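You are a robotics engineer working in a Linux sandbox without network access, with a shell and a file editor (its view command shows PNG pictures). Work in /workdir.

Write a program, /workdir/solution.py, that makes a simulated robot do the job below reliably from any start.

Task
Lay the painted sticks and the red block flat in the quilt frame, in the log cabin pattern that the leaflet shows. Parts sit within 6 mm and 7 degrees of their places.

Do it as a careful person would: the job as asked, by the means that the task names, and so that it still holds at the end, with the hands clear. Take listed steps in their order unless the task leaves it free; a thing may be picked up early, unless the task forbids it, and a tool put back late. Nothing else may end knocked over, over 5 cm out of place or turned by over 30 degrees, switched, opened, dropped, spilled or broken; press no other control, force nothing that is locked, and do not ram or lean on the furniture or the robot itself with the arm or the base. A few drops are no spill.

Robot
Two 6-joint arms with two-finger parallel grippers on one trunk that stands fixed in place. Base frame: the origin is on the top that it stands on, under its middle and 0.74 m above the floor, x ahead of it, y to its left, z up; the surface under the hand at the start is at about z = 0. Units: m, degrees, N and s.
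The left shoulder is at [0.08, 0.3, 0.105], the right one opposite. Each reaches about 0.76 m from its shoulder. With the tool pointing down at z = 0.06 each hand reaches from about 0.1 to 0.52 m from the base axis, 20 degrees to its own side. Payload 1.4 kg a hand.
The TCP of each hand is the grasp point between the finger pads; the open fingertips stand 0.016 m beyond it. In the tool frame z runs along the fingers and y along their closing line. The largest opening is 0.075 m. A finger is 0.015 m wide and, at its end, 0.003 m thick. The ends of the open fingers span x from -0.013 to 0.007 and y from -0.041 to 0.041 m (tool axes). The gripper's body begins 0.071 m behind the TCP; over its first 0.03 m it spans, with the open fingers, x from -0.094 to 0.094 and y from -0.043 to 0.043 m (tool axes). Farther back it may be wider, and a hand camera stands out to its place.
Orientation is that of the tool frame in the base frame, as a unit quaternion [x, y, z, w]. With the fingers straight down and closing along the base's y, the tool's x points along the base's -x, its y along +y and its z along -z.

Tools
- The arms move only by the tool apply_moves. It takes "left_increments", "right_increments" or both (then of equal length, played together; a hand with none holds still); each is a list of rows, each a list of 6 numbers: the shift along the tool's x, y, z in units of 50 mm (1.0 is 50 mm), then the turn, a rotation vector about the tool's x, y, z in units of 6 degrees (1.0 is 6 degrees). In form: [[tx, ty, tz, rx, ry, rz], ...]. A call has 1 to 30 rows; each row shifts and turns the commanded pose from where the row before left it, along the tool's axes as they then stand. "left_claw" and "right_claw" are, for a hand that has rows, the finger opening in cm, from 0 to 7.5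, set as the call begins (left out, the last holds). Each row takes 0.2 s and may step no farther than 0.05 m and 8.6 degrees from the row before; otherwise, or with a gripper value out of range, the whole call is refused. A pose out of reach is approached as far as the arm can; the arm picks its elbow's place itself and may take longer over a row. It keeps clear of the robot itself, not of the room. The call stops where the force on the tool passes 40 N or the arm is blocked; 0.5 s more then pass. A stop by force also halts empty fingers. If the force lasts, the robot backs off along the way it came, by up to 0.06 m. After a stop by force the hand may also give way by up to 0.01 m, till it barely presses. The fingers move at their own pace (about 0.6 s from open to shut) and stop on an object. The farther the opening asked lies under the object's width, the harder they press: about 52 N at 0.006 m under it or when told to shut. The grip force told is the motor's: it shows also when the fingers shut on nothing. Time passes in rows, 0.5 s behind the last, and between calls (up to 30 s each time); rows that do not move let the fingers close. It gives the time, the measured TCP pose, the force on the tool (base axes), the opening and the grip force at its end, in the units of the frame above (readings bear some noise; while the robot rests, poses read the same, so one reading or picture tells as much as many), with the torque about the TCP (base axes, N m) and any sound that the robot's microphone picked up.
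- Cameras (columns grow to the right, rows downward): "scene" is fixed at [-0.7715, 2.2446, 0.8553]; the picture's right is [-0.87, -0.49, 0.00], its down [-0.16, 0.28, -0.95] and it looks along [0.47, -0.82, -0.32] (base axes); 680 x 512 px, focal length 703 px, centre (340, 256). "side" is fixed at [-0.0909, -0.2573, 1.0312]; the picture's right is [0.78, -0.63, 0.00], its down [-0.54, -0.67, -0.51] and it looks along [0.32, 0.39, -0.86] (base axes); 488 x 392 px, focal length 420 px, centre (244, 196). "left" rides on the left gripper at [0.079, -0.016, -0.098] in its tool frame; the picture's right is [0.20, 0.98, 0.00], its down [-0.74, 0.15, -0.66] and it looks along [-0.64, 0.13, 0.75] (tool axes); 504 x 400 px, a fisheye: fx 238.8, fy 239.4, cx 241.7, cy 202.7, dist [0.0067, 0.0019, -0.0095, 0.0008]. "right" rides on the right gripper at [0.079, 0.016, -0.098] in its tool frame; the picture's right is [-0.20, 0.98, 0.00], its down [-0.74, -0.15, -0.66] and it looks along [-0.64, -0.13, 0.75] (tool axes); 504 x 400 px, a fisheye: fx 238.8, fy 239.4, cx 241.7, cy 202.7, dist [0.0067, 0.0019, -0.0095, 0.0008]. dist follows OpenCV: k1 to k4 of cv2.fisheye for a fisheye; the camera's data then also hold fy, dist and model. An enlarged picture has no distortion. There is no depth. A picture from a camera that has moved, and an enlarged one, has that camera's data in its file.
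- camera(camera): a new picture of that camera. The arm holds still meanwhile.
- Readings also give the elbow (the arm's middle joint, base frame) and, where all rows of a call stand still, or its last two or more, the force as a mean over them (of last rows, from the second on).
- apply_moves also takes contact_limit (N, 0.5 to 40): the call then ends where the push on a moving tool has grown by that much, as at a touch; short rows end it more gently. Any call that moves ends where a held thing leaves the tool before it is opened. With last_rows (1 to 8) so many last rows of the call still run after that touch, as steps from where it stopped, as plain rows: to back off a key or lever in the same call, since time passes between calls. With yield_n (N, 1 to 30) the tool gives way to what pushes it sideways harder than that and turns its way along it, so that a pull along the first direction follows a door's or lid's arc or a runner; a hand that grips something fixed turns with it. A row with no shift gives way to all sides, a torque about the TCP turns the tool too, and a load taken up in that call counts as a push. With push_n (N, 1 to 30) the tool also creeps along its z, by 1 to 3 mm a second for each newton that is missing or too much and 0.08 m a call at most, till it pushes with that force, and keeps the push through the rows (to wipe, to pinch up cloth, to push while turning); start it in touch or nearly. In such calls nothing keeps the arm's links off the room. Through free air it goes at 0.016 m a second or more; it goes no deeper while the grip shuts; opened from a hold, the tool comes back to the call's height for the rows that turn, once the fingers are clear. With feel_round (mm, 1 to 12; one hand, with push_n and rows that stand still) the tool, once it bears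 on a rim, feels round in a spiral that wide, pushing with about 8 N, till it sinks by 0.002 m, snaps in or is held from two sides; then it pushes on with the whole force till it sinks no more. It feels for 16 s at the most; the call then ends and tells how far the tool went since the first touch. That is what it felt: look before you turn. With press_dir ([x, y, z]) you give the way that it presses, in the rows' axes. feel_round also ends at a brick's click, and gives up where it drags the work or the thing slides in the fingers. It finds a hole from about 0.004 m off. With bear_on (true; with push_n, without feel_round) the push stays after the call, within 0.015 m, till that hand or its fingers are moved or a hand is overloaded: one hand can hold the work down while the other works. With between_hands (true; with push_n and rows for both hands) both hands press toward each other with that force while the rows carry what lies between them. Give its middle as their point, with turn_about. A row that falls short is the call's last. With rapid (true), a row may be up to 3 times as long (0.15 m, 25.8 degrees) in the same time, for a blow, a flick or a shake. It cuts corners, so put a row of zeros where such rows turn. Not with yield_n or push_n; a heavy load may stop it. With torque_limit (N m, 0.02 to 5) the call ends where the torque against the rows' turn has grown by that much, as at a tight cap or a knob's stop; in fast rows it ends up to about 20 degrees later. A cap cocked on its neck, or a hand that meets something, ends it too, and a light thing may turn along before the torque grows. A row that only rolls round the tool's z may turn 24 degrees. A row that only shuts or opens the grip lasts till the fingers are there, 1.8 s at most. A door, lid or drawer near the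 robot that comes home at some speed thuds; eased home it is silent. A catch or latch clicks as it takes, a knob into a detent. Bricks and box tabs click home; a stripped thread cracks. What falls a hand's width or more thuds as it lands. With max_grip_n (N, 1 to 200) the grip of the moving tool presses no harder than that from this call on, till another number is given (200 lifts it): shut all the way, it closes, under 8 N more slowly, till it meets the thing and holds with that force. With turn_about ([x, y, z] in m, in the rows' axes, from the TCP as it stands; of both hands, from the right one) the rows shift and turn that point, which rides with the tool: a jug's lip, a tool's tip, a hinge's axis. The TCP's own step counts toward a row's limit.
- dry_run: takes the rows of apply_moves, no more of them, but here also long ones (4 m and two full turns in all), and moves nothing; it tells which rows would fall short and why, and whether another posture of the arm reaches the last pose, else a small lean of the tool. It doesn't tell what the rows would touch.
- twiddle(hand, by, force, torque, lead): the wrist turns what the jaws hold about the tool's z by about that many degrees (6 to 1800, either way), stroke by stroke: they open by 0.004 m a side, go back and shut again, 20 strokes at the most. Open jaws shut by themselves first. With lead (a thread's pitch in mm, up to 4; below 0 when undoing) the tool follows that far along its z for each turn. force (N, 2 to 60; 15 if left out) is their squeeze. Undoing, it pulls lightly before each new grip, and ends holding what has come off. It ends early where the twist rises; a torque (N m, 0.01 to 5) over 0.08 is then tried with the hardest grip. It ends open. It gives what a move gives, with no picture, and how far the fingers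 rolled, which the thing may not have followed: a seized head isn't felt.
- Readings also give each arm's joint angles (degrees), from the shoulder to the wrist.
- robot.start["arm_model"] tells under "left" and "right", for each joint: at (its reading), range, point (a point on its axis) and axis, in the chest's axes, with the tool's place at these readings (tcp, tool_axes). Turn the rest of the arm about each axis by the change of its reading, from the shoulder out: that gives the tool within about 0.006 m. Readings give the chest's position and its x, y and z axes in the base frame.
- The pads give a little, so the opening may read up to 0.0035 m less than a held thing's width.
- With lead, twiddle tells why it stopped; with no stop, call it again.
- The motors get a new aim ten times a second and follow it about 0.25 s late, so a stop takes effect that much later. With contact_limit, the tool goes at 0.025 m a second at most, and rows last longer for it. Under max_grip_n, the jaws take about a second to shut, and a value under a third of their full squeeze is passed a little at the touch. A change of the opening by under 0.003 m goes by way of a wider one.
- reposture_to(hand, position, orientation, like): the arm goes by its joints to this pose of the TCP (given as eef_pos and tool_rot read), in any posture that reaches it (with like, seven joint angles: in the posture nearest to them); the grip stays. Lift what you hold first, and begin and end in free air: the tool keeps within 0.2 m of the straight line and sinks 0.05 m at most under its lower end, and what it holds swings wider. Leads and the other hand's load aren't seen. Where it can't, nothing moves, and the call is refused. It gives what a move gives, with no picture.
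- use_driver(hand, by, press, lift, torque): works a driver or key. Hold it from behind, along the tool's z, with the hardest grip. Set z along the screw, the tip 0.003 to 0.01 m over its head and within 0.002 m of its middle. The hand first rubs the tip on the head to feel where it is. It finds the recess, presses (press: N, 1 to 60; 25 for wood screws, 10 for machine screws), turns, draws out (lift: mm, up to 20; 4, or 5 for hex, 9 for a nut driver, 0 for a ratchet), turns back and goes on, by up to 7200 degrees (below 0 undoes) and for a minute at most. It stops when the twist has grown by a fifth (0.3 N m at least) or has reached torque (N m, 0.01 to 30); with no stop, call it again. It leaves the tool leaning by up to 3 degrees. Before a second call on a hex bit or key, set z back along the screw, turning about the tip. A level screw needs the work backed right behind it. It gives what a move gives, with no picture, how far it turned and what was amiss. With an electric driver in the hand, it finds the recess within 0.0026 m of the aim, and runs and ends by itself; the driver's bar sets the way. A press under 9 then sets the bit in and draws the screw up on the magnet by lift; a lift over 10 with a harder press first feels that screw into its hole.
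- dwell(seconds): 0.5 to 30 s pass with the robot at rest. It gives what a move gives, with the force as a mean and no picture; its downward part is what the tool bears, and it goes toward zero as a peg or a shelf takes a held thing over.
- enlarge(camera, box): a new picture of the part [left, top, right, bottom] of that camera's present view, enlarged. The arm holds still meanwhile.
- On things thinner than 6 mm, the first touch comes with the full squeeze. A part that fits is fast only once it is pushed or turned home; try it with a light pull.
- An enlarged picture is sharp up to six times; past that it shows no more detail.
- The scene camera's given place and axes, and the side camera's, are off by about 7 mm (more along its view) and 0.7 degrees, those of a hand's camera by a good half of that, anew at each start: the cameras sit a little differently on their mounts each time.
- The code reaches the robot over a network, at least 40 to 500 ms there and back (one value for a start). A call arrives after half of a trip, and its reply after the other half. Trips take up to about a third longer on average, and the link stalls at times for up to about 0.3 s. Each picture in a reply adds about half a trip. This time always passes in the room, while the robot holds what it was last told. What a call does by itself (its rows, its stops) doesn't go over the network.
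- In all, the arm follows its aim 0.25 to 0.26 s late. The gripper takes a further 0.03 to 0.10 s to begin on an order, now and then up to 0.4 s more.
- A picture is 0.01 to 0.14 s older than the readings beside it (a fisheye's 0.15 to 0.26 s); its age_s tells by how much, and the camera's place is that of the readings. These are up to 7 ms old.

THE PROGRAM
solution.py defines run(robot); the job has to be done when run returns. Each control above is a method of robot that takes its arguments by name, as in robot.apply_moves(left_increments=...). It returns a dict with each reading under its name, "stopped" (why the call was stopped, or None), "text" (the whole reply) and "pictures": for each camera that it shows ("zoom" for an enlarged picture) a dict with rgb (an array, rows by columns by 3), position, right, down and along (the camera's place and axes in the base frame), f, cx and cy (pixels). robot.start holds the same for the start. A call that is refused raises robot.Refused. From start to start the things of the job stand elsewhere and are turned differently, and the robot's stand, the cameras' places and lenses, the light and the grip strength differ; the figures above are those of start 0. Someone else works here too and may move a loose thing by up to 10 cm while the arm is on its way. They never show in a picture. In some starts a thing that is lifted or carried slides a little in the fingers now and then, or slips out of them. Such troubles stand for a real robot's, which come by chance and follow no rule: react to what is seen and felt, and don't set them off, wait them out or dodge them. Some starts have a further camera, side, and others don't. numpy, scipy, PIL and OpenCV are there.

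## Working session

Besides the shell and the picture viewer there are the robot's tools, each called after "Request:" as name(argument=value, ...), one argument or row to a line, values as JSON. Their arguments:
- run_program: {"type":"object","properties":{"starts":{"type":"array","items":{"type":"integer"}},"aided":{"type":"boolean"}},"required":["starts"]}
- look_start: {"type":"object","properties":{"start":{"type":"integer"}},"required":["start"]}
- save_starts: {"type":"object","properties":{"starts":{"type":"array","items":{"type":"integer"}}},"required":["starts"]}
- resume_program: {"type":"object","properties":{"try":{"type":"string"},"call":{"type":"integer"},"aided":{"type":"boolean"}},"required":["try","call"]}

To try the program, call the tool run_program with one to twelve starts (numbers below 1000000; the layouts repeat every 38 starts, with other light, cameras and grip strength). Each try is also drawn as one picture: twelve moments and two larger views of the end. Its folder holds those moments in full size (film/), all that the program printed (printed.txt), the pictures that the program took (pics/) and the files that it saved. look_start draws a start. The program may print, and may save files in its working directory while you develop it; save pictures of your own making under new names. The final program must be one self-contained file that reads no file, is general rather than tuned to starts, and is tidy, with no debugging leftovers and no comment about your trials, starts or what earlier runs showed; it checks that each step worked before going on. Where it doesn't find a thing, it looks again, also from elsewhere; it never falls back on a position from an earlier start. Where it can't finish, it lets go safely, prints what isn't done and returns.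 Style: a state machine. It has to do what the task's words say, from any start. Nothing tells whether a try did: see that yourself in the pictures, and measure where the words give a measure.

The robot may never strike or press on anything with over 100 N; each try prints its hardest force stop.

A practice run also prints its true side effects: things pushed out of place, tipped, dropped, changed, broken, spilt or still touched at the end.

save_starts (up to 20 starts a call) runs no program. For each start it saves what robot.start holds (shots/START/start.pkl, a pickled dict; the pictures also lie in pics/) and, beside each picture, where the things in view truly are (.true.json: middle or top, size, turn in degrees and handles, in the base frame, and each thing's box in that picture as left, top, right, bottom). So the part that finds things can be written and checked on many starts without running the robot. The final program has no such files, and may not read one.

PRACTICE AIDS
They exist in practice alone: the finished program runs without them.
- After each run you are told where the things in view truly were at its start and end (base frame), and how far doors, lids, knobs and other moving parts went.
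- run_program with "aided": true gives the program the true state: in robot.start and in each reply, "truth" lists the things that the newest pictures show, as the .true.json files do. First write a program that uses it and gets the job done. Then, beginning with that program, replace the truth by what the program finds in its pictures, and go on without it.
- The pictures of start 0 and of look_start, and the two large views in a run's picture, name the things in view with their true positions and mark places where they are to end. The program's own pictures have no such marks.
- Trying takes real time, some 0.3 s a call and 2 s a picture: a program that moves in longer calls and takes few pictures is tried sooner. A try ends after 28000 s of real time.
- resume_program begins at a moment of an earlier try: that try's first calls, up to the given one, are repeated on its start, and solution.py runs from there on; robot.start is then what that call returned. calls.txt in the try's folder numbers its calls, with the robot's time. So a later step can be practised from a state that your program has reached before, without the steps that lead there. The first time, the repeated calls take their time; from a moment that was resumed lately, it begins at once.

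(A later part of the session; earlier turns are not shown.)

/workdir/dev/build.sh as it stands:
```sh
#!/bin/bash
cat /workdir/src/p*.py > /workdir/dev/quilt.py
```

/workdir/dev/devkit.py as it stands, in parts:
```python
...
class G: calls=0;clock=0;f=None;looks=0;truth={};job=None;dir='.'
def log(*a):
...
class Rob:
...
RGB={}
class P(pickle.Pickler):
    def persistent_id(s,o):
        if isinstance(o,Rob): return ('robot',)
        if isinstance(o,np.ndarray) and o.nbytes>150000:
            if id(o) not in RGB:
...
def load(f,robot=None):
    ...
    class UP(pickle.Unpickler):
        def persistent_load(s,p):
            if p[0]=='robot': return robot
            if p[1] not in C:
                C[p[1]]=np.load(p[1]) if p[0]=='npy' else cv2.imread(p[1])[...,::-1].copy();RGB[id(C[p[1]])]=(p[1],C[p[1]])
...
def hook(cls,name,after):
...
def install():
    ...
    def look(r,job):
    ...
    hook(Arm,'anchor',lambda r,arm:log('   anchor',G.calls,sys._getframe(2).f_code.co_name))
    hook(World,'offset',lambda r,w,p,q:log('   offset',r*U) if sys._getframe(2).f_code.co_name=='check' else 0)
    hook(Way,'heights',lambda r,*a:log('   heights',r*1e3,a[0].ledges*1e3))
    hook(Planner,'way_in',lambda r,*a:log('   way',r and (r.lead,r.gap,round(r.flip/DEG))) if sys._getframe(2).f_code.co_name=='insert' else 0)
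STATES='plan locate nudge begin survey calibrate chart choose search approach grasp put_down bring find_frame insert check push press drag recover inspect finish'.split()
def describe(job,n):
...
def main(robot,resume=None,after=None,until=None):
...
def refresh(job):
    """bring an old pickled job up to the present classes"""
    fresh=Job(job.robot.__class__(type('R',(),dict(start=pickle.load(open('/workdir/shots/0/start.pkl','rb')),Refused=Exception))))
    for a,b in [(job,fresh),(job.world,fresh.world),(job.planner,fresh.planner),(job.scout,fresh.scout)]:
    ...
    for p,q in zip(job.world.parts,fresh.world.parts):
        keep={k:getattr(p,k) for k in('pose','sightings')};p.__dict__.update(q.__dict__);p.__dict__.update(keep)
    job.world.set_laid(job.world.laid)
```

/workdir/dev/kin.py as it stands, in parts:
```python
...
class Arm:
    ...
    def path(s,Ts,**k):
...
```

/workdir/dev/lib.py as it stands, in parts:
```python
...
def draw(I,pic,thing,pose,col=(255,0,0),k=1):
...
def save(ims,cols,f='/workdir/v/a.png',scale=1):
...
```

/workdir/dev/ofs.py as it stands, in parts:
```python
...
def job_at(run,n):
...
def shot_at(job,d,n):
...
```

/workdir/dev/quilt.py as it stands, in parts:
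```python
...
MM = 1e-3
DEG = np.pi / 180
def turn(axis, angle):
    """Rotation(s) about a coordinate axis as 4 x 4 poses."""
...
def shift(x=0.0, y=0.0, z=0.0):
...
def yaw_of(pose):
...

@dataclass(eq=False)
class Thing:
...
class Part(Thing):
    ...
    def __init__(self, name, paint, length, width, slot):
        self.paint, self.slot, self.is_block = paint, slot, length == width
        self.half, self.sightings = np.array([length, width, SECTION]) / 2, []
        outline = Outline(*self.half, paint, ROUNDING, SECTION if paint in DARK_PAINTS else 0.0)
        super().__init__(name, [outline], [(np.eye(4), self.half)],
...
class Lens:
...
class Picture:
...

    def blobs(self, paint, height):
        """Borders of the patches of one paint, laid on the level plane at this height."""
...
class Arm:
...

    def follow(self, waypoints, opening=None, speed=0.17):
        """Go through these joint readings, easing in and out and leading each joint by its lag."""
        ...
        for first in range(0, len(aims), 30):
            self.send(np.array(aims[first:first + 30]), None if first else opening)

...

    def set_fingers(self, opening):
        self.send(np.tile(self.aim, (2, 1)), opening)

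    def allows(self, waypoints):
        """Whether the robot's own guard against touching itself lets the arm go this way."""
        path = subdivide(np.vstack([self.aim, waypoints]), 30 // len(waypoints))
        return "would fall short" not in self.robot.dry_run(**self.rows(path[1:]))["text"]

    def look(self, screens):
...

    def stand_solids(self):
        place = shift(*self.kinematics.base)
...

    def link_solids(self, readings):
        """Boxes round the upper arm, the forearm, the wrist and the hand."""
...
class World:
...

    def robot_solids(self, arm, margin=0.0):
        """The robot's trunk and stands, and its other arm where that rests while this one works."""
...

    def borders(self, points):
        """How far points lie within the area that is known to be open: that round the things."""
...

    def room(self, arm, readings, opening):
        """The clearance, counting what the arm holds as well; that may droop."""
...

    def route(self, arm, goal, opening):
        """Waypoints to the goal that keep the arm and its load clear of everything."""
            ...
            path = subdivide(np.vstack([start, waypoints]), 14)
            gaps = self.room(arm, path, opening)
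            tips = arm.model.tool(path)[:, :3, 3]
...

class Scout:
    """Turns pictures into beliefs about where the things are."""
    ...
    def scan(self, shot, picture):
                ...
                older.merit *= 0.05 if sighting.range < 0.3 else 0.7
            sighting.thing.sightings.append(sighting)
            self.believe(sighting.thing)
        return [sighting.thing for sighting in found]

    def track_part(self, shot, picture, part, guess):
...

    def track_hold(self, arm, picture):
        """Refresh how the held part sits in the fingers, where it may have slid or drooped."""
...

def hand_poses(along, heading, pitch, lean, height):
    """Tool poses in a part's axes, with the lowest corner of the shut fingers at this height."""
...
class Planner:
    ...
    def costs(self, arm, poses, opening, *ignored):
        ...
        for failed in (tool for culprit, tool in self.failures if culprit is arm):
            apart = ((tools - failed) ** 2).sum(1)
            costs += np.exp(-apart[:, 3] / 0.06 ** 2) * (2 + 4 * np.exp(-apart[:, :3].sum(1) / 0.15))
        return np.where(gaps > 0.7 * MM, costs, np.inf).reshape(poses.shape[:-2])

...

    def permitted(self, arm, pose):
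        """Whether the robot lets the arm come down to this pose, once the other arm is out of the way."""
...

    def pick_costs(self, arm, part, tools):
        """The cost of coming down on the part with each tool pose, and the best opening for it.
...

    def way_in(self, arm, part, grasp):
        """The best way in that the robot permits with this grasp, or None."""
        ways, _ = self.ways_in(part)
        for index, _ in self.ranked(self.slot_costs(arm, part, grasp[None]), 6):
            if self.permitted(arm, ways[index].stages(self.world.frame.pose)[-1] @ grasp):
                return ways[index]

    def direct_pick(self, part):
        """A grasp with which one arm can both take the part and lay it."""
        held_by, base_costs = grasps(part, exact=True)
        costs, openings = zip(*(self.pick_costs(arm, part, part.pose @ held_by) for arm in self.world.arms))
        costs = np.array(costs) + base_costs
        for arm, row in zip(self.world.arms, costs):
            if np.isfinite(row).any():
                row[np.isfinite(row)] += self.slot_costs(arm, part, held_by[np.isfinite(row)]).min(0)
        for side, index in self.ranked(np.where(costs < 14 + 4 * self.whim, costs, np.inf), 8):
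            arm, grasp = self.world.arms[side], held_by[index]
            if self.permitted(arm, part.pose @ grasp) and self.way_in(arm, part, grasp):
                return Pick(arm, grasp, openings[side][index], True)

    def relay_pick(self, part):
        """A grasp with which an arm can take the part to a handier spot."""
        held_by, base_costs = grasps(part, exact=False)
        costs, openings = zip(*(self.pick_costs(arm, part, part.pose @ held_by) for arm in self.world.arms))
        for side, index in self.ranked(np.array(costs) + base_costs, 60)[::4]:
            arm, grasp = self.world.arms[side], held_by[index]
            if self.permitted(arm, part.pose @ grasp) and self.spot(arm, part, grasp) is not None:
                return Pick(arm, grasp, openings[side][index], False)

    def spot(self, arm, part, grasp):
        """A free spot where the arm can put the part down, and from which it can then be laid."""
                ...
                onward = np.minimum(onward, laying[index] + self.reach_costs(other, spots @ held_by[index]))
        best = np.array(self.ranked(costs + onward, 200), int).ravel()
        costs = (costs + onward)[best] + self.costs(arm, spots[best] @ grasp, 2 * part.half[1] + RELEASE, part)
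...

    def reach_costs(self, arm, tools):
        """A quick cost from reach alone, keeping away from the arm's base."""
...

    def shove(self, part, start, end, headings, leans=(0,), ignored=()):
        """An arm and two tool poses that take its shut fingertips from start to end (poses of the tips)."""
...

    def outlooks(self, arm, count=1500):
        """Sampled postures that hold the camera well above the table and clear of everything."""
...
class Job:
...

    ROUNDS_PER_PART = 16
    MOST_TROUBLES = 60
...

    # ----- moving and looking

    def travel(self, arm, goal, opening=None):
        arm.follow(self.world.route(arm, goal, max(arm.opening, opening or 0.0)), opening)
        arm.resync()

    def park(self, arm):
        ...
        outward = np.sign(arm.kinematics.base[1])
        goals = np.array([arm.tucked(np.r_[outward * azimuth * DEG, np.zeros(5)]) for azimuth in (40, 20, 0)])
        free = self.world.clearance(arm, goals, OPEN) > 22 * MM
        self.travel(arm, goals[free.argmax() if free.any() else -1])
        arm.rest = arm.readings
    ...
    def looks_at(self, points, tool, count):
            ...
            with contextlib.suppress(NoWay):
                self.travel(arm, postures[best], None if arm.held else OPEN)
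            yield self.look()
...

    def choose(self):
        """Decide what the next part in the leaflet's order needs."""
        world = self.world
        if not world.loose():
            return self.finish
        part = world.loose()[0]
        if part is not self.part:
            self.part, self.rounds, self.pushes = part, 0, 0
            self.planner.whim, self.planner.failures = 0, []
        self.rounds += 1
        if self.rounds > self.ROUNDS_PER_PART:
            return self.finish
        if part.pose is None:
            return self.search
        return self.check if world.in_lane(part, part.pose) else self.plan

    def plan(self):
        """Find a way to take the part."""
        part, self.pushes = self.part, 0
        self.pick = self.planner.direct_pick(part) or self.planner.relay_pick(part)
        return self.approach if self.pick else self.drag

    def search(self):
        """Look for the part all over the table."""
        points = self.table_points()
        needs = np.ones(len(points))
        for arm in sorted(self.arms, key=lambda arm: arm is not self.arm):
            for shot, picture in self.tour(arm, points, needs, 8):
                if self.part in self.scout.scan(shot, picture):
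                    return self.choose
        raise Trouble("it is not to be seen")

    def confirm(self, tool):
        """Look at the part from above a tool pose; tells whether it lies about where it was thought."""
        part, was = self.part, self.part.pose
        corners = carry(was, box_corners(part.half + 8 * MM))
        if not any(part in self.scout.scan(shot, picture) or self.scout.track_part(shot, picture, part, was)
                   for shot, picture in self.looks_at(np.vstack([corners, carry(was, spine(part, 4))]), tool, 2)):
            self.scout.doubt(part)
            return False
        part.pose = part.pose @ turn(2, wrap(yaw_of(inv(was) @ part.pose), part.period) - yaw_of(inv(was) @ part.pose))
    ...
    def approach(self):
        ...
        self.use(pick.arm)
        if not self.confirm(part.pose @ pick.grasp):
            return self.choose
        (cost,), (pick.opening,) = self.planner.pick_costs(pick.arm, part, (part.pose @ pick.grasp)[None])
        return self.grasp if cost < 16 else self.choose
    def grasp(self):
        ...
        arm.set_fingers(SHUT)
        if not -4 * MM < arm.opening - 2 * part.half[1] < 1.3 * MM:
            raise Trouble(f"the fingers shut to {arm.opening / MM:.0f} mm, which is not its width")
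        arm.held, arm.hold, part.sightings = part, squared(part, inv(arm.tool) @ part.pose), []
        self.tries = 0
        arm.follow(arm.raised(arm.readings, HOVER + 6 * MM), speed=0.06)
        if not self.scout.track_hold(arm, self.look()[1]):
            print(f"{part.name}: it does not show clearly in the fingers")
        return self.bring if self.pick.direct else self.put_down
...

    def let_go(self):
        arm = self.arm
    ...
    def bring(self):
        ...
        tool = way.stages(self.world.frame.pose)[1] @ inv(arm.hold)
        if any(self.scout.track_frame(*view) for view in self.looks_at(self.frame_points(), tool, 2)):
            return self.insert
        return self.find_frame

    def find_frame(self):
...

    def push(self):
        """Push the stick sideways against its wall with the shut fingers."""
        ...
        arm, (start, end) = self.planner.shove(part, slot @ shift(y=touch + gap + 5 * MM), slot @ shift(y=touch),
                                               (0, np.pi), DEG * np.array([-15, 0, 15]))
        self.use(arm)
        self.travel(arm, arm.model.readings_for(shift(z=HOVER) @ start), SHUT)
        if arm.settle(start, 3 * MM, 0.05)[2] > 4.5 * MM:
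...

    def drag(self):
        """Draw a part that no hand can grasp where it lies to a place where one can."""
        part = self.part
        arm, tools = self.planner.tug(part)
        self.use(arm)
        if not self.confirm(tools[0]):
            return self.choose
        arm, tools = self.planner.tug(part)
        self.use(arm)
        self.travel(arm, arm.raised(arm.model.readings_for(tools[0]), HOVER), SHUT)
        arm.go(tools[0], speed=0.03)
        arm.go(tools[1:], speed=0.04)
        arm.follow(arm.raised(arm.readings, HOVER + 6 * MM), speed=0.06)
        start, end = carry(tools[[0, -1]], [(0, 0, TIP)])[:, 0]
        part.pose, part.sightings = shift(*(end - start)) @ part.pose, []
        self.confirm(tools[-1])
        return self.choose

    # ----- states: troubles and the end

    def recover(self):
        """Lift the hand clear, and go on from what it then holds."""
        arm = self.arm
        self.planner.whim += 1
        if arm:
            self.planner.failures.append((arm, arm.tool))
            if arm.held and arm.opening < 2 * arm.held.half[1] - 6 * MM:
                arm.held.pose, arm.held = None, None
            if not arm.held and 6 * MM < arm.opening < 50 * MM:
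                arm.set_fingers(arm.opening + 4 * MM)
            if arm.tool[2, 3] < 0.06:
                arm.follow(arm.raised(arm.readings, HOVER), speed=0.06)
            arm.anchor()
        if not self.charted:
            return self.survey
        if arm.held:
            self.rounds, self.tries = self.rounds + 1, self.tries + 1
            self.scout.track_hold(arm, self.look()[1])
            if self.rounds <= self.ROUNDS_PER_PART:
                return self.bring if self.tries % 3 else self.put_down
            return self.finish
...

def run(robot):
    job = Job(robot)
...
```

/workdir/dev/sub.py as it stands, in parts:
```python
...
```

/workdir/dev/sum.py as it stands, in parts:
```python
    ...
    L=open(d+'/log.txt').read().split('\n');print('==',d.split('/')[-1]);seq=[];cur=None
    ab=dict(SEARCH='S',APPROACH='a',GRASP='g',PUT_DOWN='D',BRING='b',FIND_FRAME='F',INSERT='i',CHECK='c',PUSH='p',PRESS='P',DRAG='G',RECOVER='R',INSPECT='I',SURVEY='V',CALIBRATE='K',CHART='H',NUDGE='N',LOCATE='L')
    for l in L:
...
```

```bash
cd /workdir/dev; cat > e3.py <<'E'
from sub import *
# ---- things
sub('30','''        self.half, self.sightings = np.array([length, width, SECTION]) / 2, []
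''','''        self.half = np.array([length, width, SECTION]) / 2
        self.sightings, self.last_place, self.askew = [], np.full(3, np.inf), False
''')
# ---- arm
sub('60','def follow(self, waypoints, opening=None, speed=0.17):','def follow(self, waypoints, speed=0.17):')
sub('60','self.send(np.array(aims[first:first + 30]), None if first else opening)','self.send(np.array(aims[first:first + 30]))')
sub('60','''    def set_fingers(self, opening):
        self.send(np.tile(self.aim, (2, 1)), opening)
''','''    def set_fingers(self, opening):
        self.send(np.tile(self.aim, (2, 1)), opening)

    def ready_fingers(self, opening):
        """Bring empty fingers to about this opening."""
        if not self.held and abs(self.opening - opening) > 2 * MM:
            self.set_fingers(opening)
''')
between('60','    def stand_solids(self):','    def link_solids(','''    def stand_solids(self, guarded):
        """The base's plate and column; the robot's guard keeps the hands out of a taller box than the plate."""
        place = self.model.stand(self.model.errors) @ shift(*self.kinematics.base)
        return [(place, MM * np.array(half)) for half in [(42, 106, 60) if guarded else (36, 100, 6), (36, 38, 140)]]

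''')
# ---- world
between('70','    def robot_solids(','    def borders(','''    def robot_solids(self, arm, guarded=False):
        """The robot's trunk and stands, and its other arm where that rests while this one works."""
        other, = (each for each in self.arms if each is not arm)
        links = [(pose, half + 25 * MM * guarded) for pose, half in other.link_solids(other.rest)]
        return TRUNK + arm.stand_solids(guarded) + other.stand_solids(guarded) + links

    def solids(self, arm, *ignored):
        """Everything that the arm must keep clear of."""
        return self.thing_solids(arm.held, *ignored) + self.robot_solids(arm, guarded=True)

''')
sub('70','def room(self, arm, readings, opening):','def room(self, arm, readings, opening):')
sub('70','def route(self, arm, goal, opening):','def route(self, arm, goal):')
sub('70','gaps = self.room(arm, path, opening)','gaps = self.room(arm, path, arm.opening)')
# ---- planning
between('80','def hand_poses(','@dataclass','''def hand_poses(heading, pitch, lean, height):
    """Tool poses over the origin, with the lowest corner of the shut fingers at this height."""
    height = height + 6 * MM * np.abs(np.sin(pitch)) + 3 * MM * np.abs(np.sin(lean))
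    return shift(z=height) @ turn(2, heading) @ turn(0, lean) @ turn(1, pitch) @ DOWN @ shift(z=-TIP)


def grasps(part, exact):
    """Tool poses in a part's axes that hold it, with their costs. Those not exact only serve to move it."""
    span = max(part.half[0] - (22 if exact else 10) * MM, 0)
    along, heading, pitch, lean, skew, depth = grid(
        np.linspace(-span, span, 7 if span > 20 * MM else 3 if span else 1),
        np.arange(0, 2 * np.pi, part.period), DEG * np.arange(-45, 46, 7.5),
        *([[0], [0], [8 * MM if part.is_block else 11 * MM]] if exact else
          [DEG * np.arange(-18, 19, 9), DEG * np.array([-16, 0, 16]), MM * np.array([7, 10, 13])]))
    costs = ((along / 0.05) ** 2 + (pitch / 0.5) ** 2 + (lean / 0.2) ** 2 + (skew / 0.2) ** 2
             + (not exact) * ((15 * MM - depth) / (4 * MM)) ** 2)
    depth = depth + (3 * MM + part.half[1] / 2) * np.abs(np.sin(lean))
    return turn(2, heading) @ shift(along) @ hand_poses(skew, pitch, lean, part.half[2] - depth), costs


def resemblance(tools, tool):
    """How much alike tool poses are to one in place, and in both place and attitude; from 0 to 1."""
    apart = ((tools - tool) ** 2).sum(1)
    near = np.exp(-apart[:, 3] / 0.06 ** 2)
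    return near, near * np.exp(-apart[:, :3].sum(1) / 0.15)


''')
sub('80','''            apart = ((tools - failed) ** 2).sum(1)
            costs += np.exp(-apart[:, 3] / 0.06 ** 2) * (2 + 4 * np.exp(-apart[:, :3].sum(1) / 0.15))
''','''            costs += np.dot((2, 4), resemblance(tools, failed))
''')
between('80','    def permitted(','    def pick_costs(','''    def permitted(self, arm, pose, opening):
        """Whether the robot's guard lets the arm come down to this pose and stray a little from it.
        The guard goes by where the other arm and the fingers are, so these are moved first."""
        self.use(arm)
        arm.ready_fingers(opening)
        goal = arm.model.readings_for(pose)
        above = [arm.tucked(end * (0.6, 1, 1, 1, 1, 1)) for end in (arm.readings, goal)]
        around = goal + DEG * np.array([(1, 0, 1, 1, 0, 0), (-1, 0, 1, 1, 0, 0), (0, 0, -1, -1, 0, 0)])
        return arm.allows(np.array([*above, arm.raised(goal, HOVER), goal, *around]))

    def choices(self, arms, tools, costs, openings, count):
        """The cheapest permitted pairs of an arm (rows) and a tool pose (columns), each unlike the last."""
        costs = costs + self.whim * self.random.random(costs.shape)
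        for _ in range(count):
            side, index = np.unravel_index(costs.argmin(), costs.shape)
            if not np.isfinite(costs[side, index]):
                return
            opening = np.broadcast_to(openings, costs.shape)[side, index]
            if self.permitted(arms[side], tools[index], opening):
                yield arms[side], index, opening
            costs[side] += np.dot((0.5, 3), resemblance(tools, tools[index]))
            costs[side, index] = np.inf

''')
between('80','    def way_in(','    def spot(','''    def way_in(self, arm, part, grasp):
        """The best way in that the robot permits with this grasp, or None."""
        ways, _ = self.ways_in(part)
        tools = np.array([way.stages(self.world.frame.pose)[-1] for way in ways]) @ grasp
        costs = self.slot_costs(arm, part, grasp[None]).T
        for _, index, _ in self.choices([arm], tools, costs, 2 * part.half[1] + RELEASE, 6):
            return ways[index]

    def direct_pick(self, part):
        """A grasp with which one arm can both take the part and lay it."""
        arms, (held_by, base_costs) = self.world.arms, grasps(part, exact=True)
        costs, openings = zip(*(self.pick_costs(arm, part, part.pose @ held_by) for arm in arms))
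        costs = np.array(costs) + base_costs
        for arm, row in zip(arms, costs):
            if np.isfinite(row).any():
                row[np.isfinite(row)] += self.slot_costs(arm, part, held_by[np.isfinite(row)]).min(0)
        costs[costs > 14 + 4 * self.whim] = np.inf
        for arm, index, opening in self.choices(arms, part.pose @ held_by, costs, openings, 8):
            if self.way_in(arm, part, held_by[index]):
                return Pick(arm, held_by[index], opening, True)

    def relay_pick(self, part):
        """A grasp with which an arm can take the part to a handier spot."""
        arms, (held_by, base_costs) = self.world.arms, grasps(part, exact=False)
        costs, openings = zip(*(self.pick_costs(arm, part, part.pose @ held_by) for arm in arms))
        for arm, index, opening in self.choices(arms, part.pose @ held_by, costs + base_costs, openings, 30):
            if self.spot(arm, part, held_by[index]) is not None:
                return Pick(arm, held_by[index], opening, False)

''')
between('80','        best = np.array(self.ranked(costs + onward, 200)','    def reach_costs(','''        best, opening = np.array(self.ranked(costs + onward, 200), int).ravel(), 2 * part.half[1] + RELEASE
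        if len(best):
            costs = (costs + onward)[best] + self.costs(arm, spots[best] @ grasp, opening, part)
            for _, index, _ in self.choices([arm], spots[best] @ grasp, costs[None], opening, 10):
                return spots[best[index]]

''')
between('80','    def shove(','    def outlooks(','''    def shove(self, part, start, end, headings, leans=(0,)):
        """An arm and two tool poses that take its shut fingertips from start to end (poses of the tips)."""
        heading, pitch, lean = grid(headings, DEG * np.arange(-45, 46, 15), leans)
        tools = np.array([start, end])[:, None] @ hand_poses(heading, pitch, lean, 0)
        costs = np.array([self.costs(arm, tools[0], SHUT) + self.costs(arm, tools[1], SHUT, part)
                          for arm in self.world.arms]) + (pitch / 0.5) ** 2 + (lean / 0.2) ** 2
        for arm, index, _ in self.choices(self.world.arms, tools[1], costs, SHUT, 14):
            return arm, tools[:, index]
        raise Trouble("no hand can push it")

    def awkwardness(self, places):
        """How unhandy it is if a part lies at these places: far from the arms, or close to something tall."""
        world = self.world
        reach = np.array([np.linalg.norm(places[:, :2] - arm.kinematics.base, axis=1) for arm in world.arms])
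        tall = TRUNK + (world.leaflet.solids() if world.leaflet else [])
        tall += [solid for arm in world.arms for solid in arm.stand_solids(guarded=True)]
        room = distances(places + (0, 0, 0.05), tall, 0.12)
        return 100 * np.maximum(reach.min(0) - 0.5, 0) + 80 * (0.12 - room)

    def tug(self, part):
        """An arm, and the tool poses with which its shut fingers hook the part and take it to a handier place."""
        world, centre, options = self.world, part.pose[:3, 3], []
        lengths, here = np.arange(0.03, 0.14, 0.025), self.awkwardness(centre[None])[0]
        for bearing in DEG * np.arange(0, 360, 15):
            local = np.abs([np.cos(bearing), np.sin(bearing)])
            edges = part.half[:2] / (local + 1e-9)
            squareness, way = local[edges.argmin()], turn(2, yaw_of(part.pose) + bearing)[:3, 0]
            moves = np.multiply.outer(np.outer(lengths, np.linspace(0, 1, 6)), way)
            sweep = carry(part.pose, spine(part)) + moves[:, :, None]
            room = distances(sweep, world.thing_solids(part), 21 * MM + part.half[1]).min(-1) - part.half[1]
            costs = self.awkwardness(centre + moves[:, -1]) - here - 150 * (room[:, -1] - room[:, 0]) + 5 * lengths
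            costs[room.min(1) < np.minimum(room[:, 0], 6 * MM) - 1 * MM] = np.inf
            if squareness > 0.7 and costs.min() < 0.5 + self.whim:
                tips = centre + moves[costs.argmin()] - (edges.min() + 10 * MM) * way
                options += [(costs.min() + 6 * (1 - squareness) + cost, arm, tools)
                            for arm in world.arms for cost, tools in self.strokes(arm, part, tips)]
        for index, in self.ranked(np.array([option[0] for option in options]), 30):
            _, arm, tools = options[index]
            if all(self.permitted(arm, tool, SHUT) for tool in tools[[0, -1]]):
                return arm, tools
        raise Trouble("no hand can get at it")

    def strokes(self, arm, part, tips):
        """Costs and tool poses that take the shut fingertips through these points, leaning no more than they must."""
        x, y = (tips[:, :2] - arm.kinematics.base).T
        tilts, rolls = DEG * self.random.triangular((-60, -200), 0, (60, 200), (400, 2)).T
        pitches = DEG * np.arange(-32, 73, 4)
        tools = ((shift(*tips.T) @ turn(2, np.arctan2(y, x)))[:, None] @ turn(1, -pitches) @ DOWN
                 @ (turn(0, tilts) @ turn(2, rolls))[:, None, None] @ shift(z=-TIP))
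        leaning = 8 * (1 + tools[..., 2, 2]) + 0.5 * np.abs(pitches)
        starts = self.costs(arm, tools[:, 0], SHUT, part) + leaning[:, 0]
        for best, in self.ranked(starts.min(1), 4):
            costs = self.costs(arm, tools[best], SHUT, part) + leaning[best]
            stroke = tools[best, np.arange(len(tips)), costs.argmin(1)]
            skin = carry(stroke[0], both_fingers(FINGER_SKIN, SHUT))
            yield costs.min(1).max() - 300 * distances(skin, part.solids(), 0.0).min(), stroke

''')
# ---- scout
sub('75','''            sighting.thing.sightings.append(sighting)
            self.believe(sighting.thing)
''','''            sighting.thing.sightings.append(sighting)
            sighting.thing.askew = False
            self.believe(sighting.thing)
''')
sub('75','''    def track_hold(''','''    def match(self, part, poses, views):
        """How well the part's box in each pose fits its paint in all views, and keeps out of other things."""
        edges = np.array([signs for signs in itertools.product((-1, 0, 1), repeat=3) if np.count_nonzero(signs) == 2])
        signs = np.repeat(edges, 6, 0)
        unit = signs + (signs == 0) * np.tile(np.linspace(-0.9, 0.9, 6), len(edges))[:, None]
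        inner, outer = (carry(poses, unit * part.half + signs * step) for step in (-2.5 * MM, 2.5 * MM))
        lit = np.where((poses[:, None, 2, :3] * signs).max(-1) > 0.6, 1, 0.1)
        total, weight = 0.0, 4.0
        for picture, paint in views:
            eyes = (inv(poses) @ picture.camera)[:, None, :3, 3]
            rim = (signs * eyes > part.half).sum(-1) == 1
            inside, outside = (sample(paint, picture.project(points)) for points in (inner, outer))
            near = np.isfinite(inside).mean(1) ** 2 / (eyes[:, 0] ** 2).sum(-1)
            total = total + near * (mean_of(inside, lit) - mean_of(outside, rim))
            weight = weight + near
        sunk = np.minimum(distances(inner, self.world.thing_solids(part), 0.0), inner[..., 2] - self.world.floor(inner))
        return total / weight + 100 * sunk.mean(1) + 20 * sunk.min(1)

    def hunt(self, part, views, misses, random):
        """Find the part in several views however it lies, by breeding poses from its patches of paint.
        Places that have proved empty are left out. Gives the best match and its pose."""
        poses = np.reshape([pose for _, picture in views for height in (12 * MM, 30 * MM)
                            for score, pose in picture.guesses(part, height, 2.5 * MM) if score > 0.03], (-1, 4, 4))
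        for place in misses:
            poses = poses[np.linalg.norm(poses[:, :3, 3] - place, axis=1) > 0.04]
        if not len(poses):
            return 0.0, None
        views = [(picture, picture.share_of(part.paint)) for _, picture in views]
        scales = np.r_[6 * MM, 6 * MM, 6 * MM, 12 * MM / part.half[[1, 0]], 4 * MM / part.half[0]]
        for keep, scale in zip(np.geomspace(200, 8, 12).astype(int), np.geomspace(1, 0.1, 12)):
            steps = scale * scales * random.normal(size=(1500, 6)) * (random.random((1500, 6)) < 0.7)
            poses = np.vstack([poses, poses[random.integers(len(poses), size=len(steps))] @ from_vector(steps)])
            matches = self.match(part, poses, views)
            poses = poses[np.argsort(-matches)[:keep]]
        alike = poses[0] @ turn(0, np.arange(0, 2 * np.pi, np.pi if part.is_block else np.pi / 2))
        return matches.max(), alike[alike[:, 2, 2].argmax()]

    def track_hold(''')
sub('75','''class Scout:''','''def mean_of(values, weights):
    """The weighted mean of each row's finite values."""
    weights = weights * np.isfinite(values)
    return (np.nan_to_num(values) * weights).sum(-1) / (weights.sum(-1) + 1e-6)


class Scout:''')
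sub('40','''    def blobs(self, paint, height):''','''    def share_of(self, paint):
        """For each pixel, how likely it is to show this paint rather than another."""
        odds = {name: np.exp(-1.5 * ((self.tones - known) ** 2 * (1, 1, 1)).sum(-1)) for name, known in TONES.items()}
        return odds[paint] / (sum(odds.values()) + 1e-7)

    def blobs(self, paint, height):''')
E
python e3.py; ./build.sh; cat > t58.py <<'E'
from ofs import *
import re
np.set_printoptions(precision=1);new={p.name:p for p in make_parts()};ims=[]
for run in('020_start44','020_start48'):
    L=open(f'../runs/{run}/log.txt').read().split('\n');i=next(i for i,l in enumerate(L) if 'CHECK red' in l);ns=[int(l.split()[1]) for l in L[i:] if l.strip().startswith('look')]
    job,d=job_at(run,ns[0]);w=job.world;old=job.part;p=new[old.name];w.parts[-1]=p
    for sel in (ns[:3],ns[3:11],ns[11:19],ns[19:27]):
        V=[shot_at(job,d,n)[1:] for n in sel];t0=time.time();m,pose=job.scout.hunt(p,V,[],np.random.default_rng(0));T=V[0][0].truth;t=T['red block'];off=w.frame.pose[:3,3]*(1,1,0)-np.array(T['quilt frame']['centre'])*(1,1,0)
        print(run,len(sel),'%.2f'%m,pose is not None and ((pose[:3,3]-off-t['centre'])*1e3,'tilt %.0f'%(np.arccos(pose[2,2])/DEG),t['tilt']),'%.0fs'%(time.time()-t0))
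        if sel==ns[:3]:
          for sh,pic in V:
            I=cv2.resize(sh.rgb,None,fx=3,fy=3,interpolation=cv2.INTER_CUBIC);draw(I,pic,p,pose,(0,255,0),3);u=(pic.project(pose[None,:3,3])[0]*3).astype(int).clip(150,(1360,1050));ims.append(I[u[1]-150:u[1]+150,u[0]-150:u[0]+150])
save(ims,3)
E
python t58.py
```

```text
020_start44 3 0.91 (array([-0. ,  0.3,  0. ]), 'tilt 9', 33) 4s
020_start44 8 0.69 (array([-0.8,  0.1, -3.4]), 'tilt 10', 33) 7s
020_start44 8 0.70 (array([-1.1, -1.1,  0.2]), 'tilt 28', 33) 8s
020_start44 8 0.65 (array([-2. , -2.8, -0.1]), 'tilt 19', 33) 8s
020_start48 3 0.92 (array([-1. ,  0.2,  0.3]), 'tilt 22', 53) 3s
020_start48 8 0.76 (array([-5.5, -3.7,  8.7]), 'tilt 31', 53) 7s
020_start48 8 0.69 (array([-3.6, -3.4, -2.9]), 'tilt 59', 53) 9s
020_start48 8 0.67 (array([-1.6,  2.9, -7.7]), 'tilt 89', 53) 8s
```

View /workdir/v/a.png

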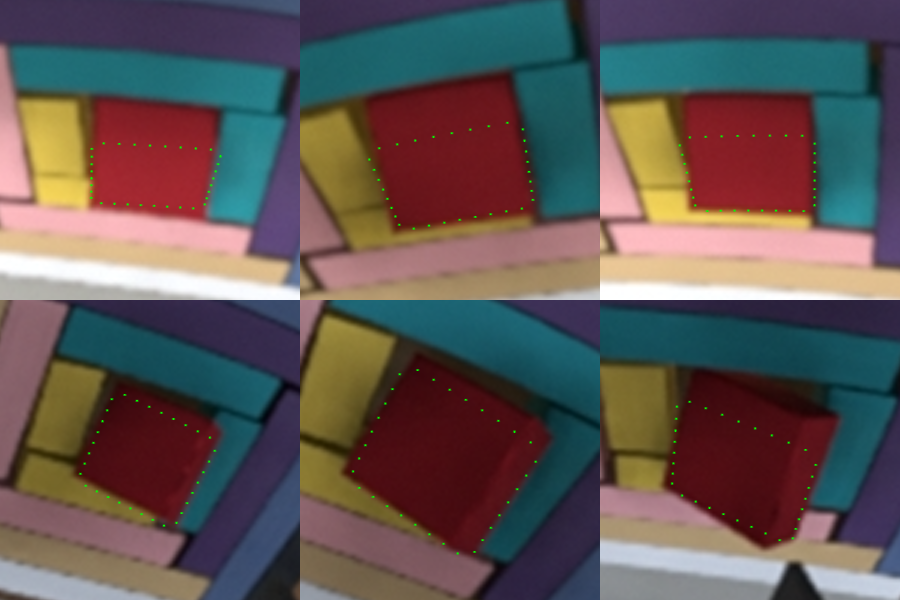

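```bash
cd /workdir/dev; cat > e4.py <<'E'
from sub import *
between('90','    ROUNDS_PER_PART = 16','    # ----- moving','''    ROUNDS_PER_PART = 30
    MOST_TROUBLES = 100

    def __init__(self, robot):
        self.arms = [Arm(robot, hand) for hand in ("left", "right")]
        self.world = World(self.arms)
        self.scout, self.planner = Scout(self.world), Planner(self.world, self.use)
        self.mishaps = Trouble, robot.Refused, ValueError
        self.arm, self.part, self.pick = None, None, None
        self.shots, self.frame_sightings, self.empty_places, self.charted = [], [], [], False
        self.rounds, self.tries, self.pushes, self.troubles, self.inspections = 0, 0, 0, 0, 0

    def run(self, state):
        while state:
            try:
                state = state()
            except self.mishaps as mishap:
                print(f"{self.part.name if self.part else 'survey'}: {mishap}")
                self.troubles += 1
                state = self.recover if self.troubles < self.MOST_TROUBLES else self.finish

''')
sub('90','''    def travel(self, arm, goal, opening=None):
        arm.follow(self.world.route(arm, goal, max(arm.opening, opening or 0.0)), opening)
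        arm.resync()
''','''    def travel(self, arm, goal, opening=OPEN):
        arm.ready_fingers(opening)
        arm.follow(self.world.route(arm, goal))
        arm.resync()
''')
sub('90','for azimuth in (40, 20, 0)])','for azimuth in (60, 40, 20, 0)])')
sub('90','self.travel(arm, goals[free.argmax() if free.any() else -1])','self.travel(arm, goals[free.argmax() if free.any() else -1], arm.opening)')
sub('90','self.travel(arm, postures[best], None if arm.held else OPEN)','self.travel(arm, postures[best])',0)
between('90','    def choose(self):','    def confirm(','''    def choose(self):
        """Decide what the next part in the leaflet's order needs."""
        world = self.world
        if not world.loose():
            return self.inspect
        part = world.loose()[0]
        if part is not self.part:
            self.part, self.rounds, self.pushes, self.empty_places = part, 0, 0, []
            self.planner.whim, self.planner.failures = 0, []
        self.rounds += 1
        if self.rounds > self.ROUNDS_PER_PART:
            return self.finish
        if part.pose is None:
            return self.search
        part.last_place = part.pose[:3, 3]
        if part.askew:
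            return self.locate
        return self.check if world.in_lane(part, part.pose) else self.plan

    def plan(self):
        """Find a way to take the part; one that does not lie flat is first put down flat."""
        part, self.pushes = self.part, 0
        self.pick = not part.askew and self.planner.direct_pick(part) or self.planner.relay_pick(part)
        return self.approach if self.pick else self.drag

    def search(self):
        """Look for the part all over the table, first round where it was last."""
        part, points = self.part, self.table_points()
        needs = 1 + 20 * np.exp(-((points - part.last_place) ** 2).sum(1) / 0.15 ** 2)
        views = []
        for arm in sorted(self.arms, key=lambda arm: arm is not self.arm):
            for view in self.tour(arm, points, needs, 7):
                if part in self.scout.scan(*view):
                    return self.choose
                views.append(view)
        match, pose = self.scout.hunt(part, views, self.empty_places, self.planner.random)
        if match < 0.2:
            self.empty_places = []
            raise Trouble("it is not to be seen")
        part.pose = pose
        return self.locate

    def locate(self):
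        """Look at the part's place from several sides, to see how it lies there, flat or not."""
        part, world, scout = self.part, self.world, self.scout
        place, part.pose, part.sightings, part.askew = part.pose[:3, 3], None, [], False
        points = place + box_corners(np.array([0.05, 0.05, 0.01]))
        views = list(self.tour(self.planner.over(shift(*place), None)[0], points, np.ones(len(points)), 5, decay=1))
        if np.linalg.norm(place - world.frame.pose[:3, 3]) < 0.2:
            any(scout.track_frame(*view) for view in views)
        match, pose = scout.hunt(part, views, [], self.planner.random)
        if match < 0.5:
            self.empty_places.append(place)
            raise Trouble("it is not where it was thought")
        ups = carry(pose, box_corners(part.half))[1::2, 2] - world.floor(pose[:3, 3]) - SECTION
        part.askew = np.abs(ups).max() > 5 * MM
        part.pose = pose if part.askew else flat_pose(*pose[:2, 3], yaw_of(pose), pose[2, 3] - ups.mean())
        return self.judge

''')
sub('90','''        if not self.confirm(part.pose @ pick.grasp):
            return self.choose
''','''        if not part.askew and not self.confirm(part.pose @ pick.grasp):
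            return self.choose
''')
sub('90','''        if not -4 * MM < arm.opening - 2 * part.half[1] < 1.3 * MM:
''','''        if not -4 * MM < arm.opening - 2 * part.half[1] < 0.5 * MM * (self.planner.whim - 0.5):
''')
between('90','''        arm.held, arm.hold, part.sightings = part''','''    def let_go(self):''','''        arm.held, arm.hold = part, squared(part, inv(arm.tool) @ part.pose)
        part.sightings, part.askew, self.tries = [], False, 0
        arm.follow(arm.raised(arm.readings, HOVER + 6 * MM + 0.2 * np.linalg.norm(arm.hold[:3, 3])), speed=0.06)
        self.scout.track_hold(arm, self.look()[1])
        return self.bring if self.pick.direct else self.put_down

    def put_down(self):
        """Lay the held part on a free spot, or else where it came from, to take it anew from there."""
        arm, part = self.arm, self.part
        spot = self.planner.spot(arm, part, inv(arm.hold))
        spot = part.pose if spot is None else spot
        self.travel(arm, arm.model.readings_for(shift(z=HOVER) @ spot @ inv(arm.hold)))
        self.scout.track_hold(arm, self.look()[1])
        if arm.go(shift(z=0.5 * MM) @ spot @ inv(arm.hold))[2] > (4 + 2 * self.tries) * MM:
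            raise Trouble("it came down on something")
        self.let_go()
        part.pose = flat_pose(*part.pose[:2, 3], yaw_of(part.pose), spot[2, 3])
        return self.choose

''')
sub('90','''        if any(self.scout.track_frame(*view) for view in self.looks_at(self.frame_points(), tool, 2)):
            return self.insert
        return self.find_frame
''','''        for shot, picture in self.looks_at(self.frame_points(), tool, 2):
            self.scout.track_hold(arm, picture)
            if self.scout.track_frame(shot, picture):
                return self.insert
        return self.find_frame
''')
between('90','''        scout.track_hold(arm, self.look()[1])
        if np.any(way.heights''','    def push(self):','''        if self.hang(way) > 3 * MM:
            angles = np.linspace(0, 4 * np.pi, 17)
            strays = 4.5 * MM * np.c_[np.cos(angles), np.sin(angles)] @ lead.T
            arm.go([*shift(*strays.T) @ tools[4], tools[4]], speed=0.015)
            if self.hang(way) > 4 * MM:
                raise Trouble("it did not go down")
        self.let_go()
        part.pose, self.pushes = frame @ part.slot @ shift(y=way.gap), 0
        return self.check

    def hang(self, way):
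        """How far an end of the held part is above where it may be let go."""
        arm = self.arm
        self.scout.track_hold(arm, self.look()[1])
        return way.heights(self.world.frame.pose, arm.tool @ arm.hold).max() - max(way.release_height, 0)

    def check(self):
        """See how the part lies in the frame."""
        part, world, scout = self.part, self.world, self.scout
        expected = inv(world.frame.pose) @ part.pose
        points = np.vstack([carry(part.pose, box_corners(part.half + 8 * MM)), self.frame_points()[::4]])
        arm, tool = self.planner.over(part.pose, self.arm)
        self.use(arm)
        framed = False
        for shot, picture in self.looks_at(points, tool, 3):
            if scout.track_frame(shot, picture):
                framed = True
                if scout.track_part(shot, picture, part, world.frame.pose @ expected) or part in scout.scan(shot, picture):
                    part.sightings = []
                    return self.judge
        return self.locate if framed else self.find_frame

    def judge(self):
        """Decide whether the part that has just been seen is home, or what will get it there."""
        part, world = self.part, self.world
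        _, gap, height, roll, pitch, yaw = world.offset(part, part.pose)
        if not world.in_lane(part, part.pose) or self.pushes > 4:
            return self.plan
        if height + abs(pitch) * part.half[0] + abs(roll) * part.half[1] > 4 * MM:
            return self.press if self.pushes < 2 else self.plan
        if part.is_block and not self.pushes:
            return self.press
        if gap + abs(yaw) * part.half[0] > (2 + self.pushes) * MM and not part.is_block:
            return self.push
        world.set_laid(world.laid + [part])
        return self.choose

    def press(self):
        """Press the part down with the shut fingers, where it stands highest, and feel whether it goes."""
        part = self.part
        self.pushes += 1
        uphill = np.clip(part.pose[2, :3] / 0.1, -1, 1) * (part.half - part.half[2]) + (0, 0, part.half[2])
        top = carry(part.pose, uphill[None])[0]
        tips = flat_pose(*top[:2], yaw_of(part.pose), FRAME_FLOOR + SECTION + 4 * MM)
        lift = shift(z=HOVER + max(top[2] - tips[2, 3], 0))
        arm, (start, end) = self.planner.shove(part, lift @ tips, tips, np.arange(4) * np.pi / 2)
        self.travel(arm, arm.model.readings_for(start), SHUT)
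        part.askew = arm.go(shift(z=-10 * MM) @ end, speed=0.02)[2] > 6 * MM
        arm.go(start)
        if part.askew:
            raise Trouble("it does not go down")
        part.pose = flat_pose(*part.pose[:2, 3], yaw_of(part.pose), part.slot[2, 3])
        return self.check

''')
sub('90','''                                               (0, np.pi), DEG * np.array([-15, 0, 15]))
        self.use(arm)
''','''                                               (0, np.pi), DEG * np.array([-15, 0, 15]))
''')
between('90','    def drag(self):','def run(robot):','''    def drag(self):
        """Draw a part that no hand can grasp where it lies to a place where one can."""
        part, was = self.part, self.part.pose
        arm, tools = self.planner.tug(part)
        if not part.askew and not self.confirm(tools[0]):
            return self.choose
        tools = shift(*(part.pose - was)[:2, 3]) @ tools
        self.travel(arm, arm.raised(arm.model.readings_for(tools[0]), HOVER + 6 * MM), SHUT)
        arm.go(tools[0], speed=0.03)
        arm.go(tools[1:], speed=0.04)
        arm.follow(arm.raised(arm.readings, HOVER + 6 * MM), speed=0.06)
        start, end = carry(tools[[0, -1]], [(0, 0, TIP)])[:, 0]
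        part.pose, part.sightings = shift(*(end - start)) @ part.pose, []
        part.last_place = part.pose[:3, 3]
        if not part.askew:
            self.confirm(tools[-1])
        return self.choose

    # ----- states: troubles and the end

    def recover(self):
        """Lift the hand clear, and go on from what it then holds."""
        arm, part = self.arm, self.part
        self.planner.whim += 1
        if arm:
            self.planner.failures.append((arm, arm.tool))
            if arm.held and arm.opening < 2 * part.half[1] - 6 * MM:
                arm.held, part.askew, part.pose = None, True, shift(*(arm.tool @ arm.hold)[:2, 3], SECTION)
            if 6 * MM < arm.opening < 50 * MM:
                arm.ready_fingers(arm.opening + 4 * MM)
            if arm.tool[2, 3] < 0.06:
                arm.follow(arm.raised(arm.readings, HOVER), speed=0.06)
            arm.anchor()
        if not self.charted:
            return self.survey
        if arm.held:
            self.rounds, self.tries = self.rounds + 1, self.tries + 1
            self.scout.track_hold(arm, self.look()[1])
            if self.rounds > self.ROUNDS_PER_PART:
                return self.finish
            return self.bring if self.tries % 3 else self.put_down
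        if part and self.planner.whim % 3 == 0:
            part.askew = True
        return self.choose

    def inspect(self):
        """Look the whole quilt over, and take up again any part that does not show in its slot."""
        world, points = self.world, self.frame_points()
        arm, _ = self.planner.over(world.frame.pose, self.arm)
        shares = np.zeros(len(world.parts))
        for shot, picture in self.tour(arm, points, np.ones(len(points)), 4, decay=1):
            if self.scout.track_frame(shot, picture):
                shares = np.maximum(shares, self.scout.slot_shares(picture))
            if shares.min() > 0.8:
                return self.finish
        self.inspections += 1
        for part in itertools.compress(world.parts, shares <= 0.8):
            part.pose, self.part = world.frame.pose @ part.slot, None
        world.set_laid(list(itertools.compress(world.parts, shares > 0.8)))
        return self.choose if self.inspections < 3 else self.finish

    def finish(self):
        """Put down what is still held, clear the hands away and tell what is left undone."""
        for step in (self.put_down, self.put_down, self.let_go):
            with contextlib.suppress(*self.mishaps):
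                if self.arm and self.arm.held:
                    step()
            self.tries += 2
        for arm in self.arms:
            with contextlib.suppress(*self.mishaps):
                self.park(arm)
        left = [part.name for part in self.world.loose()]
        print("Not laid: " + ", ".join(left) if left else "All parts lie in the frame.")


''')
sub('75','''    def track_hold(''','''    def slot_shares(self, picture):
        """For each part, how much of its slot shows its paint."""
        shares = []
        for part in self.world.parts:
            top, = part.outlines
            points = carry(self.world.frame.pose @ part.slot, top.points - 5 * MM * top.normals)
            shares.append(np.mean(sample(picture.share_of(part.paint), picture.project(points)[None]) > 0.3))
        return shares

    def track_hold(''')
E
python e4.py; ./build.sh; sed -i "s/^STATES='plan locate nudge/STATES='plan locate judge/" devkit.py; sed -i "s/=='check' else 0/=='judge' else 0/" devkit.py
python - <<'E'
import sys;sys.path.insert(0,'/workdir/dev')
from sub import *
sub('dev/devkit.py',"    hook(Way,'heights'","""    def hunted(r,sc,part,views,*a):
        t=G.truth.get(part.name);f=G.truth.get('quilt frame')
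        log('   hunt %.2f'%r[0],r[1] is not None and (r[1][:3,3]*1e3,'yaw %.0f tilt %.0f'%(yaw_of(r[1])/DEG,np.arccos(r[1][2,2])/DEG)),t and (np.array(t['centre'])*1e3,t['yaw'],t['tilt']))
    hook(Scout,'hunt',hunted)
    hook(Scout,'slot_shares',lambda r,*a:log('   shares',(np.array(r)*100).astype(int)))
    hook(Planner,'tug',lambda r,P,p:log('   tug',r[0].hand,'move',(carry(r[1][[0,-1]],[(0,0,TIP)])[:,0,:2]*1e3).ravel(),'lean',np.arccos(-r[1][:,2,2])/DEG))
    hook(Way,'heights'""")
sub('dev/devkit.py',"    fresh=Job(job.robot.__class__(type('R',(),dict(start=pickle.load(open('/workdir/shots/0/start.pkl','rb')),Refused=Exception))))","    r=job.arms[0].robot;fresh=Job(Rob(type('R',(),dict(start=pickle.load(open('/workdir/shots/0/start.pkl','rb')),Refused=r.Refused if r else Trouble))))\n    job.mishaps=fresh.mishaps")
sub('dev/devkit.py',"        if isinstance(o,Rob): return ('robot',)","        if isinstance(o,Rob): return ('robot',)\n        if isinstance(o,type) and o.__name__=='Refused': return ('refused',)")
sub('dev/devkit.py',"            if p[0]=='robot': return robot","            if p[0]=='robot': return robot\n            if p[0]=='refused': return robot.Refused if robot else Trouble")
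sub('dev/devkit.py',"        keep={k:getattr(p,k) for k in('pose','sightings')}","        keep={k:getattr(p,k) for k in('pose','sightings','askew','last_place') if hasattr(p,k)}")
sub('dev/sum.py',"LOCATE='L'","LOCATE='L',JUDGE=''")
E
cat > t59.py <<'E'
from ofs import *
import re
for D in sorted(glob.glob('../runs/020_*')):
    run=D.split('/')[-1];L=open(D+'/log.txt').read().split('\n');i=[i for i,l in enumerate(L) if 'CHECK red' in l]
    if not i: continue
    n=next(int(l.split()[1]) for l in L[i[0]:] if l.strip().startswith('look'));job,d=job_at(run,n);devkit.refresh(job);arm,sh,pic=shot_at(job,d,n);job.world.set_laid(job.world.parts);ok=job.scout.track_frame(sh,pic)
    print(run,ok,(np.array(job.scout.slot_shares(pic))*100).astype(int))
E
python t59.py
```

```text
020_start40 True [100 100 100 100 100 100 100 100 100 100 100 100 100 100 100 100 100]
020_start41 True [  1 100  70  76  23 100  58 100 100  98 100 100 100  94 100 100  96]
020_start42 True [100  71  82  59 100  66 100  75 100 100 100 100 100 100 100 100  93]
020_start43 True [100 100 100 100 100 100 100 100 100 100 100 100 100 100  94 100  96]
020_start44 True [100 100 100 100 100 100 100 100 100 100 100 100 100 100  36 100 100]
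020_start46 True [100  98  91 100 100 100 100 100 100 100 100 100 100 100 100 100 100]
020_start48 True [100  70  83  79 100  93 100 100 100 100 100 100 100  57  71 100  96]
020_start49 True [100  75  71  78 100 100  75  68 100 100  82  67 100 100 100 100 100]
020_start51 True [ 97 100  96  92 100 100 100 100 100 100 100 100 100 100 100 100 100]
020_start53 True [100  95  80 100 100  98 100 100 100 100 100 100 100 100  97 100  90]
```

```bash
cd /workdir/dev; n=$(awk '/CHECK red/{f=1} f&&/look/{print $2;exit}' ../runs/020_start41/log.txt); m=$(awk '/CHECK red/{f=1} f&&/look/{print $2;exit}' ../runs/020_start49/log.txt); python show.py 1 020_41 $n 020_49 $m
```

```text
(no output)
```

View /workdir/v/a.png

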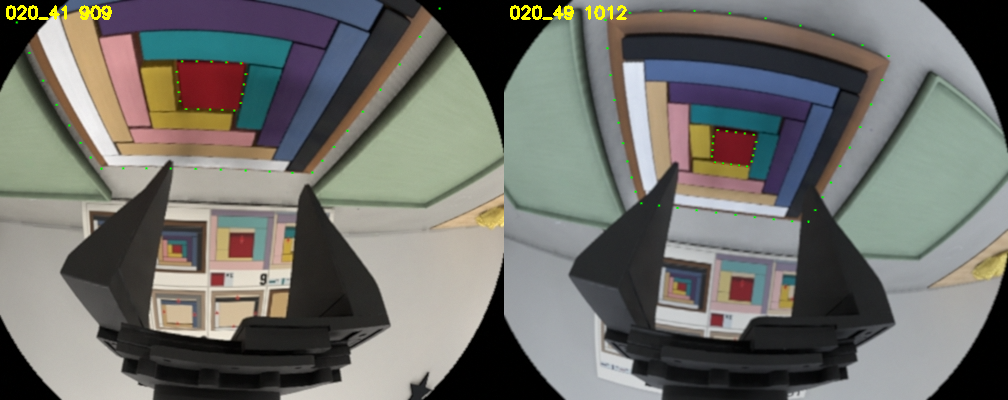

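```bash
cd /workdir/dev; cat > e5.py <<'E'
from sub import *
between('75','    def slot_shares(','    def track_hold(','''    def paint_in_slots(self, picture):
        """For some spots (columns) on each part's slot (rows), whether the part's paint shows there."""
        shown = []
        for part in self.world.parts:
            spots = np.vstack([spine(part) + (0, side * (part.half[1] - 5 * MM), part.half[2]) for side in (-1, 1)])
            pixels = picture.project(carry(self.world.frame.pose @ part.slot, spots))
            shown.append(sample(picture.share_of(part.paint), pixels[None])[0] > 0.3)
        return np.array(shown)

''')
between('90','        shares = np.zeros(len(world.parts))','    def finish(','''        shown = np.zeros((len(world.parts), 1), bool)
        for shot, picture in self.tour(arm, points, np.ones(len(points)), 5, decay=0.7):
            if self.scout.track_frame(shot, picture):
                shown = shown | self.scout.paint_in_slots(picture)
            if (home := shown.mean(1) > 0.7).all():
                return self.finish
        self.inspections += 1
        for part in itertools.compress(world.parts, ~home):
            part.pose, self.part = world.frame.pose @ part.slot, None
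        world.set_laid(list(itertools.compress(world.parts, home)))
        return self.choose if self.inspections < 3 else self.finish

''')
sub('dev/devkit.py',"hook(Scout,'slot_shares',lambda r,*a:log('   shares',(np.array(r)*100).astype(int)))","hook(Scout,'paint_in_slots',lambda r,*a:log('   shares',(r.mean(1)*100).astype(int)))")
E
python e5.py; ./build.sh; cat > sol_resume.py <<'E'
import sys,glob
sys.path.insert(0,'/workdir/dev')
import devkit
from quilt import *
SPECS=[('020_start44',934,'insert'),('020_start44',954,'check'),('020_start48',911,'insert'),('020_start48',931,'check'),('020_start39',762,'plan'),('020_start38',1102,'plan')]
def run(robot):
    def gap(s):
        job=devkit.load(f'/workdir/runs/{s[0]}/st/s{s[1]}_{s[2]}.pkl')[2]
        return sum(np.abs(a.kinematics.read(robot.start,a.hand)-a.readings).sum() for a in job.arms)
    s=min(SPECS,key=gap);print(s,gap(s));devkit.RGB.clear()
    devkit.main(robot,resume=f'/workdir/runs/{s[0]}/st/s{s[1]}_{s[2]}.pkl',until=lambda job,n:job.troubles>8 or job.rounds>14)
E
cp sol_resume.py ../solution.py; grep "red block" ../runs/020_start48/log.txt | grep "t=" | head -9 | cut -c1-60; ls ../runs/020_start38/st/s1102*
```

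```text
892 t=1331 cpu=115 PLAN red block 
894 t=1331 cpu=116 APPROACH red block at [129.3 488.5   8.9]
898 t=1340 cpu=116 GRASP red block 
905 t=1350 cpu=116 BRING red block 
910 t=1363 cpu=117 INSERT red block 
924 t=1386 cpu=118 PRESS red block 
930 t=1400 cpu=118 CHECK red block 
940 t=1412 cpu=120 RECOVER red block 
941 t=1414 cpu=120 CHOOSE red block 
../runs/020_start38/st/s1102_choose.pkl
../runs/020_start38/st/s1102_drag.pkl
../runs/020_start38/st/s1102_plan.pkl
```

```bash
cd /workdir; sed -i "s/48',911/48',910/; s/48',931/48',930/" dev/sol_resume.py; cp dev/sol_resume.py solution.py
```

```text
(no output)
```

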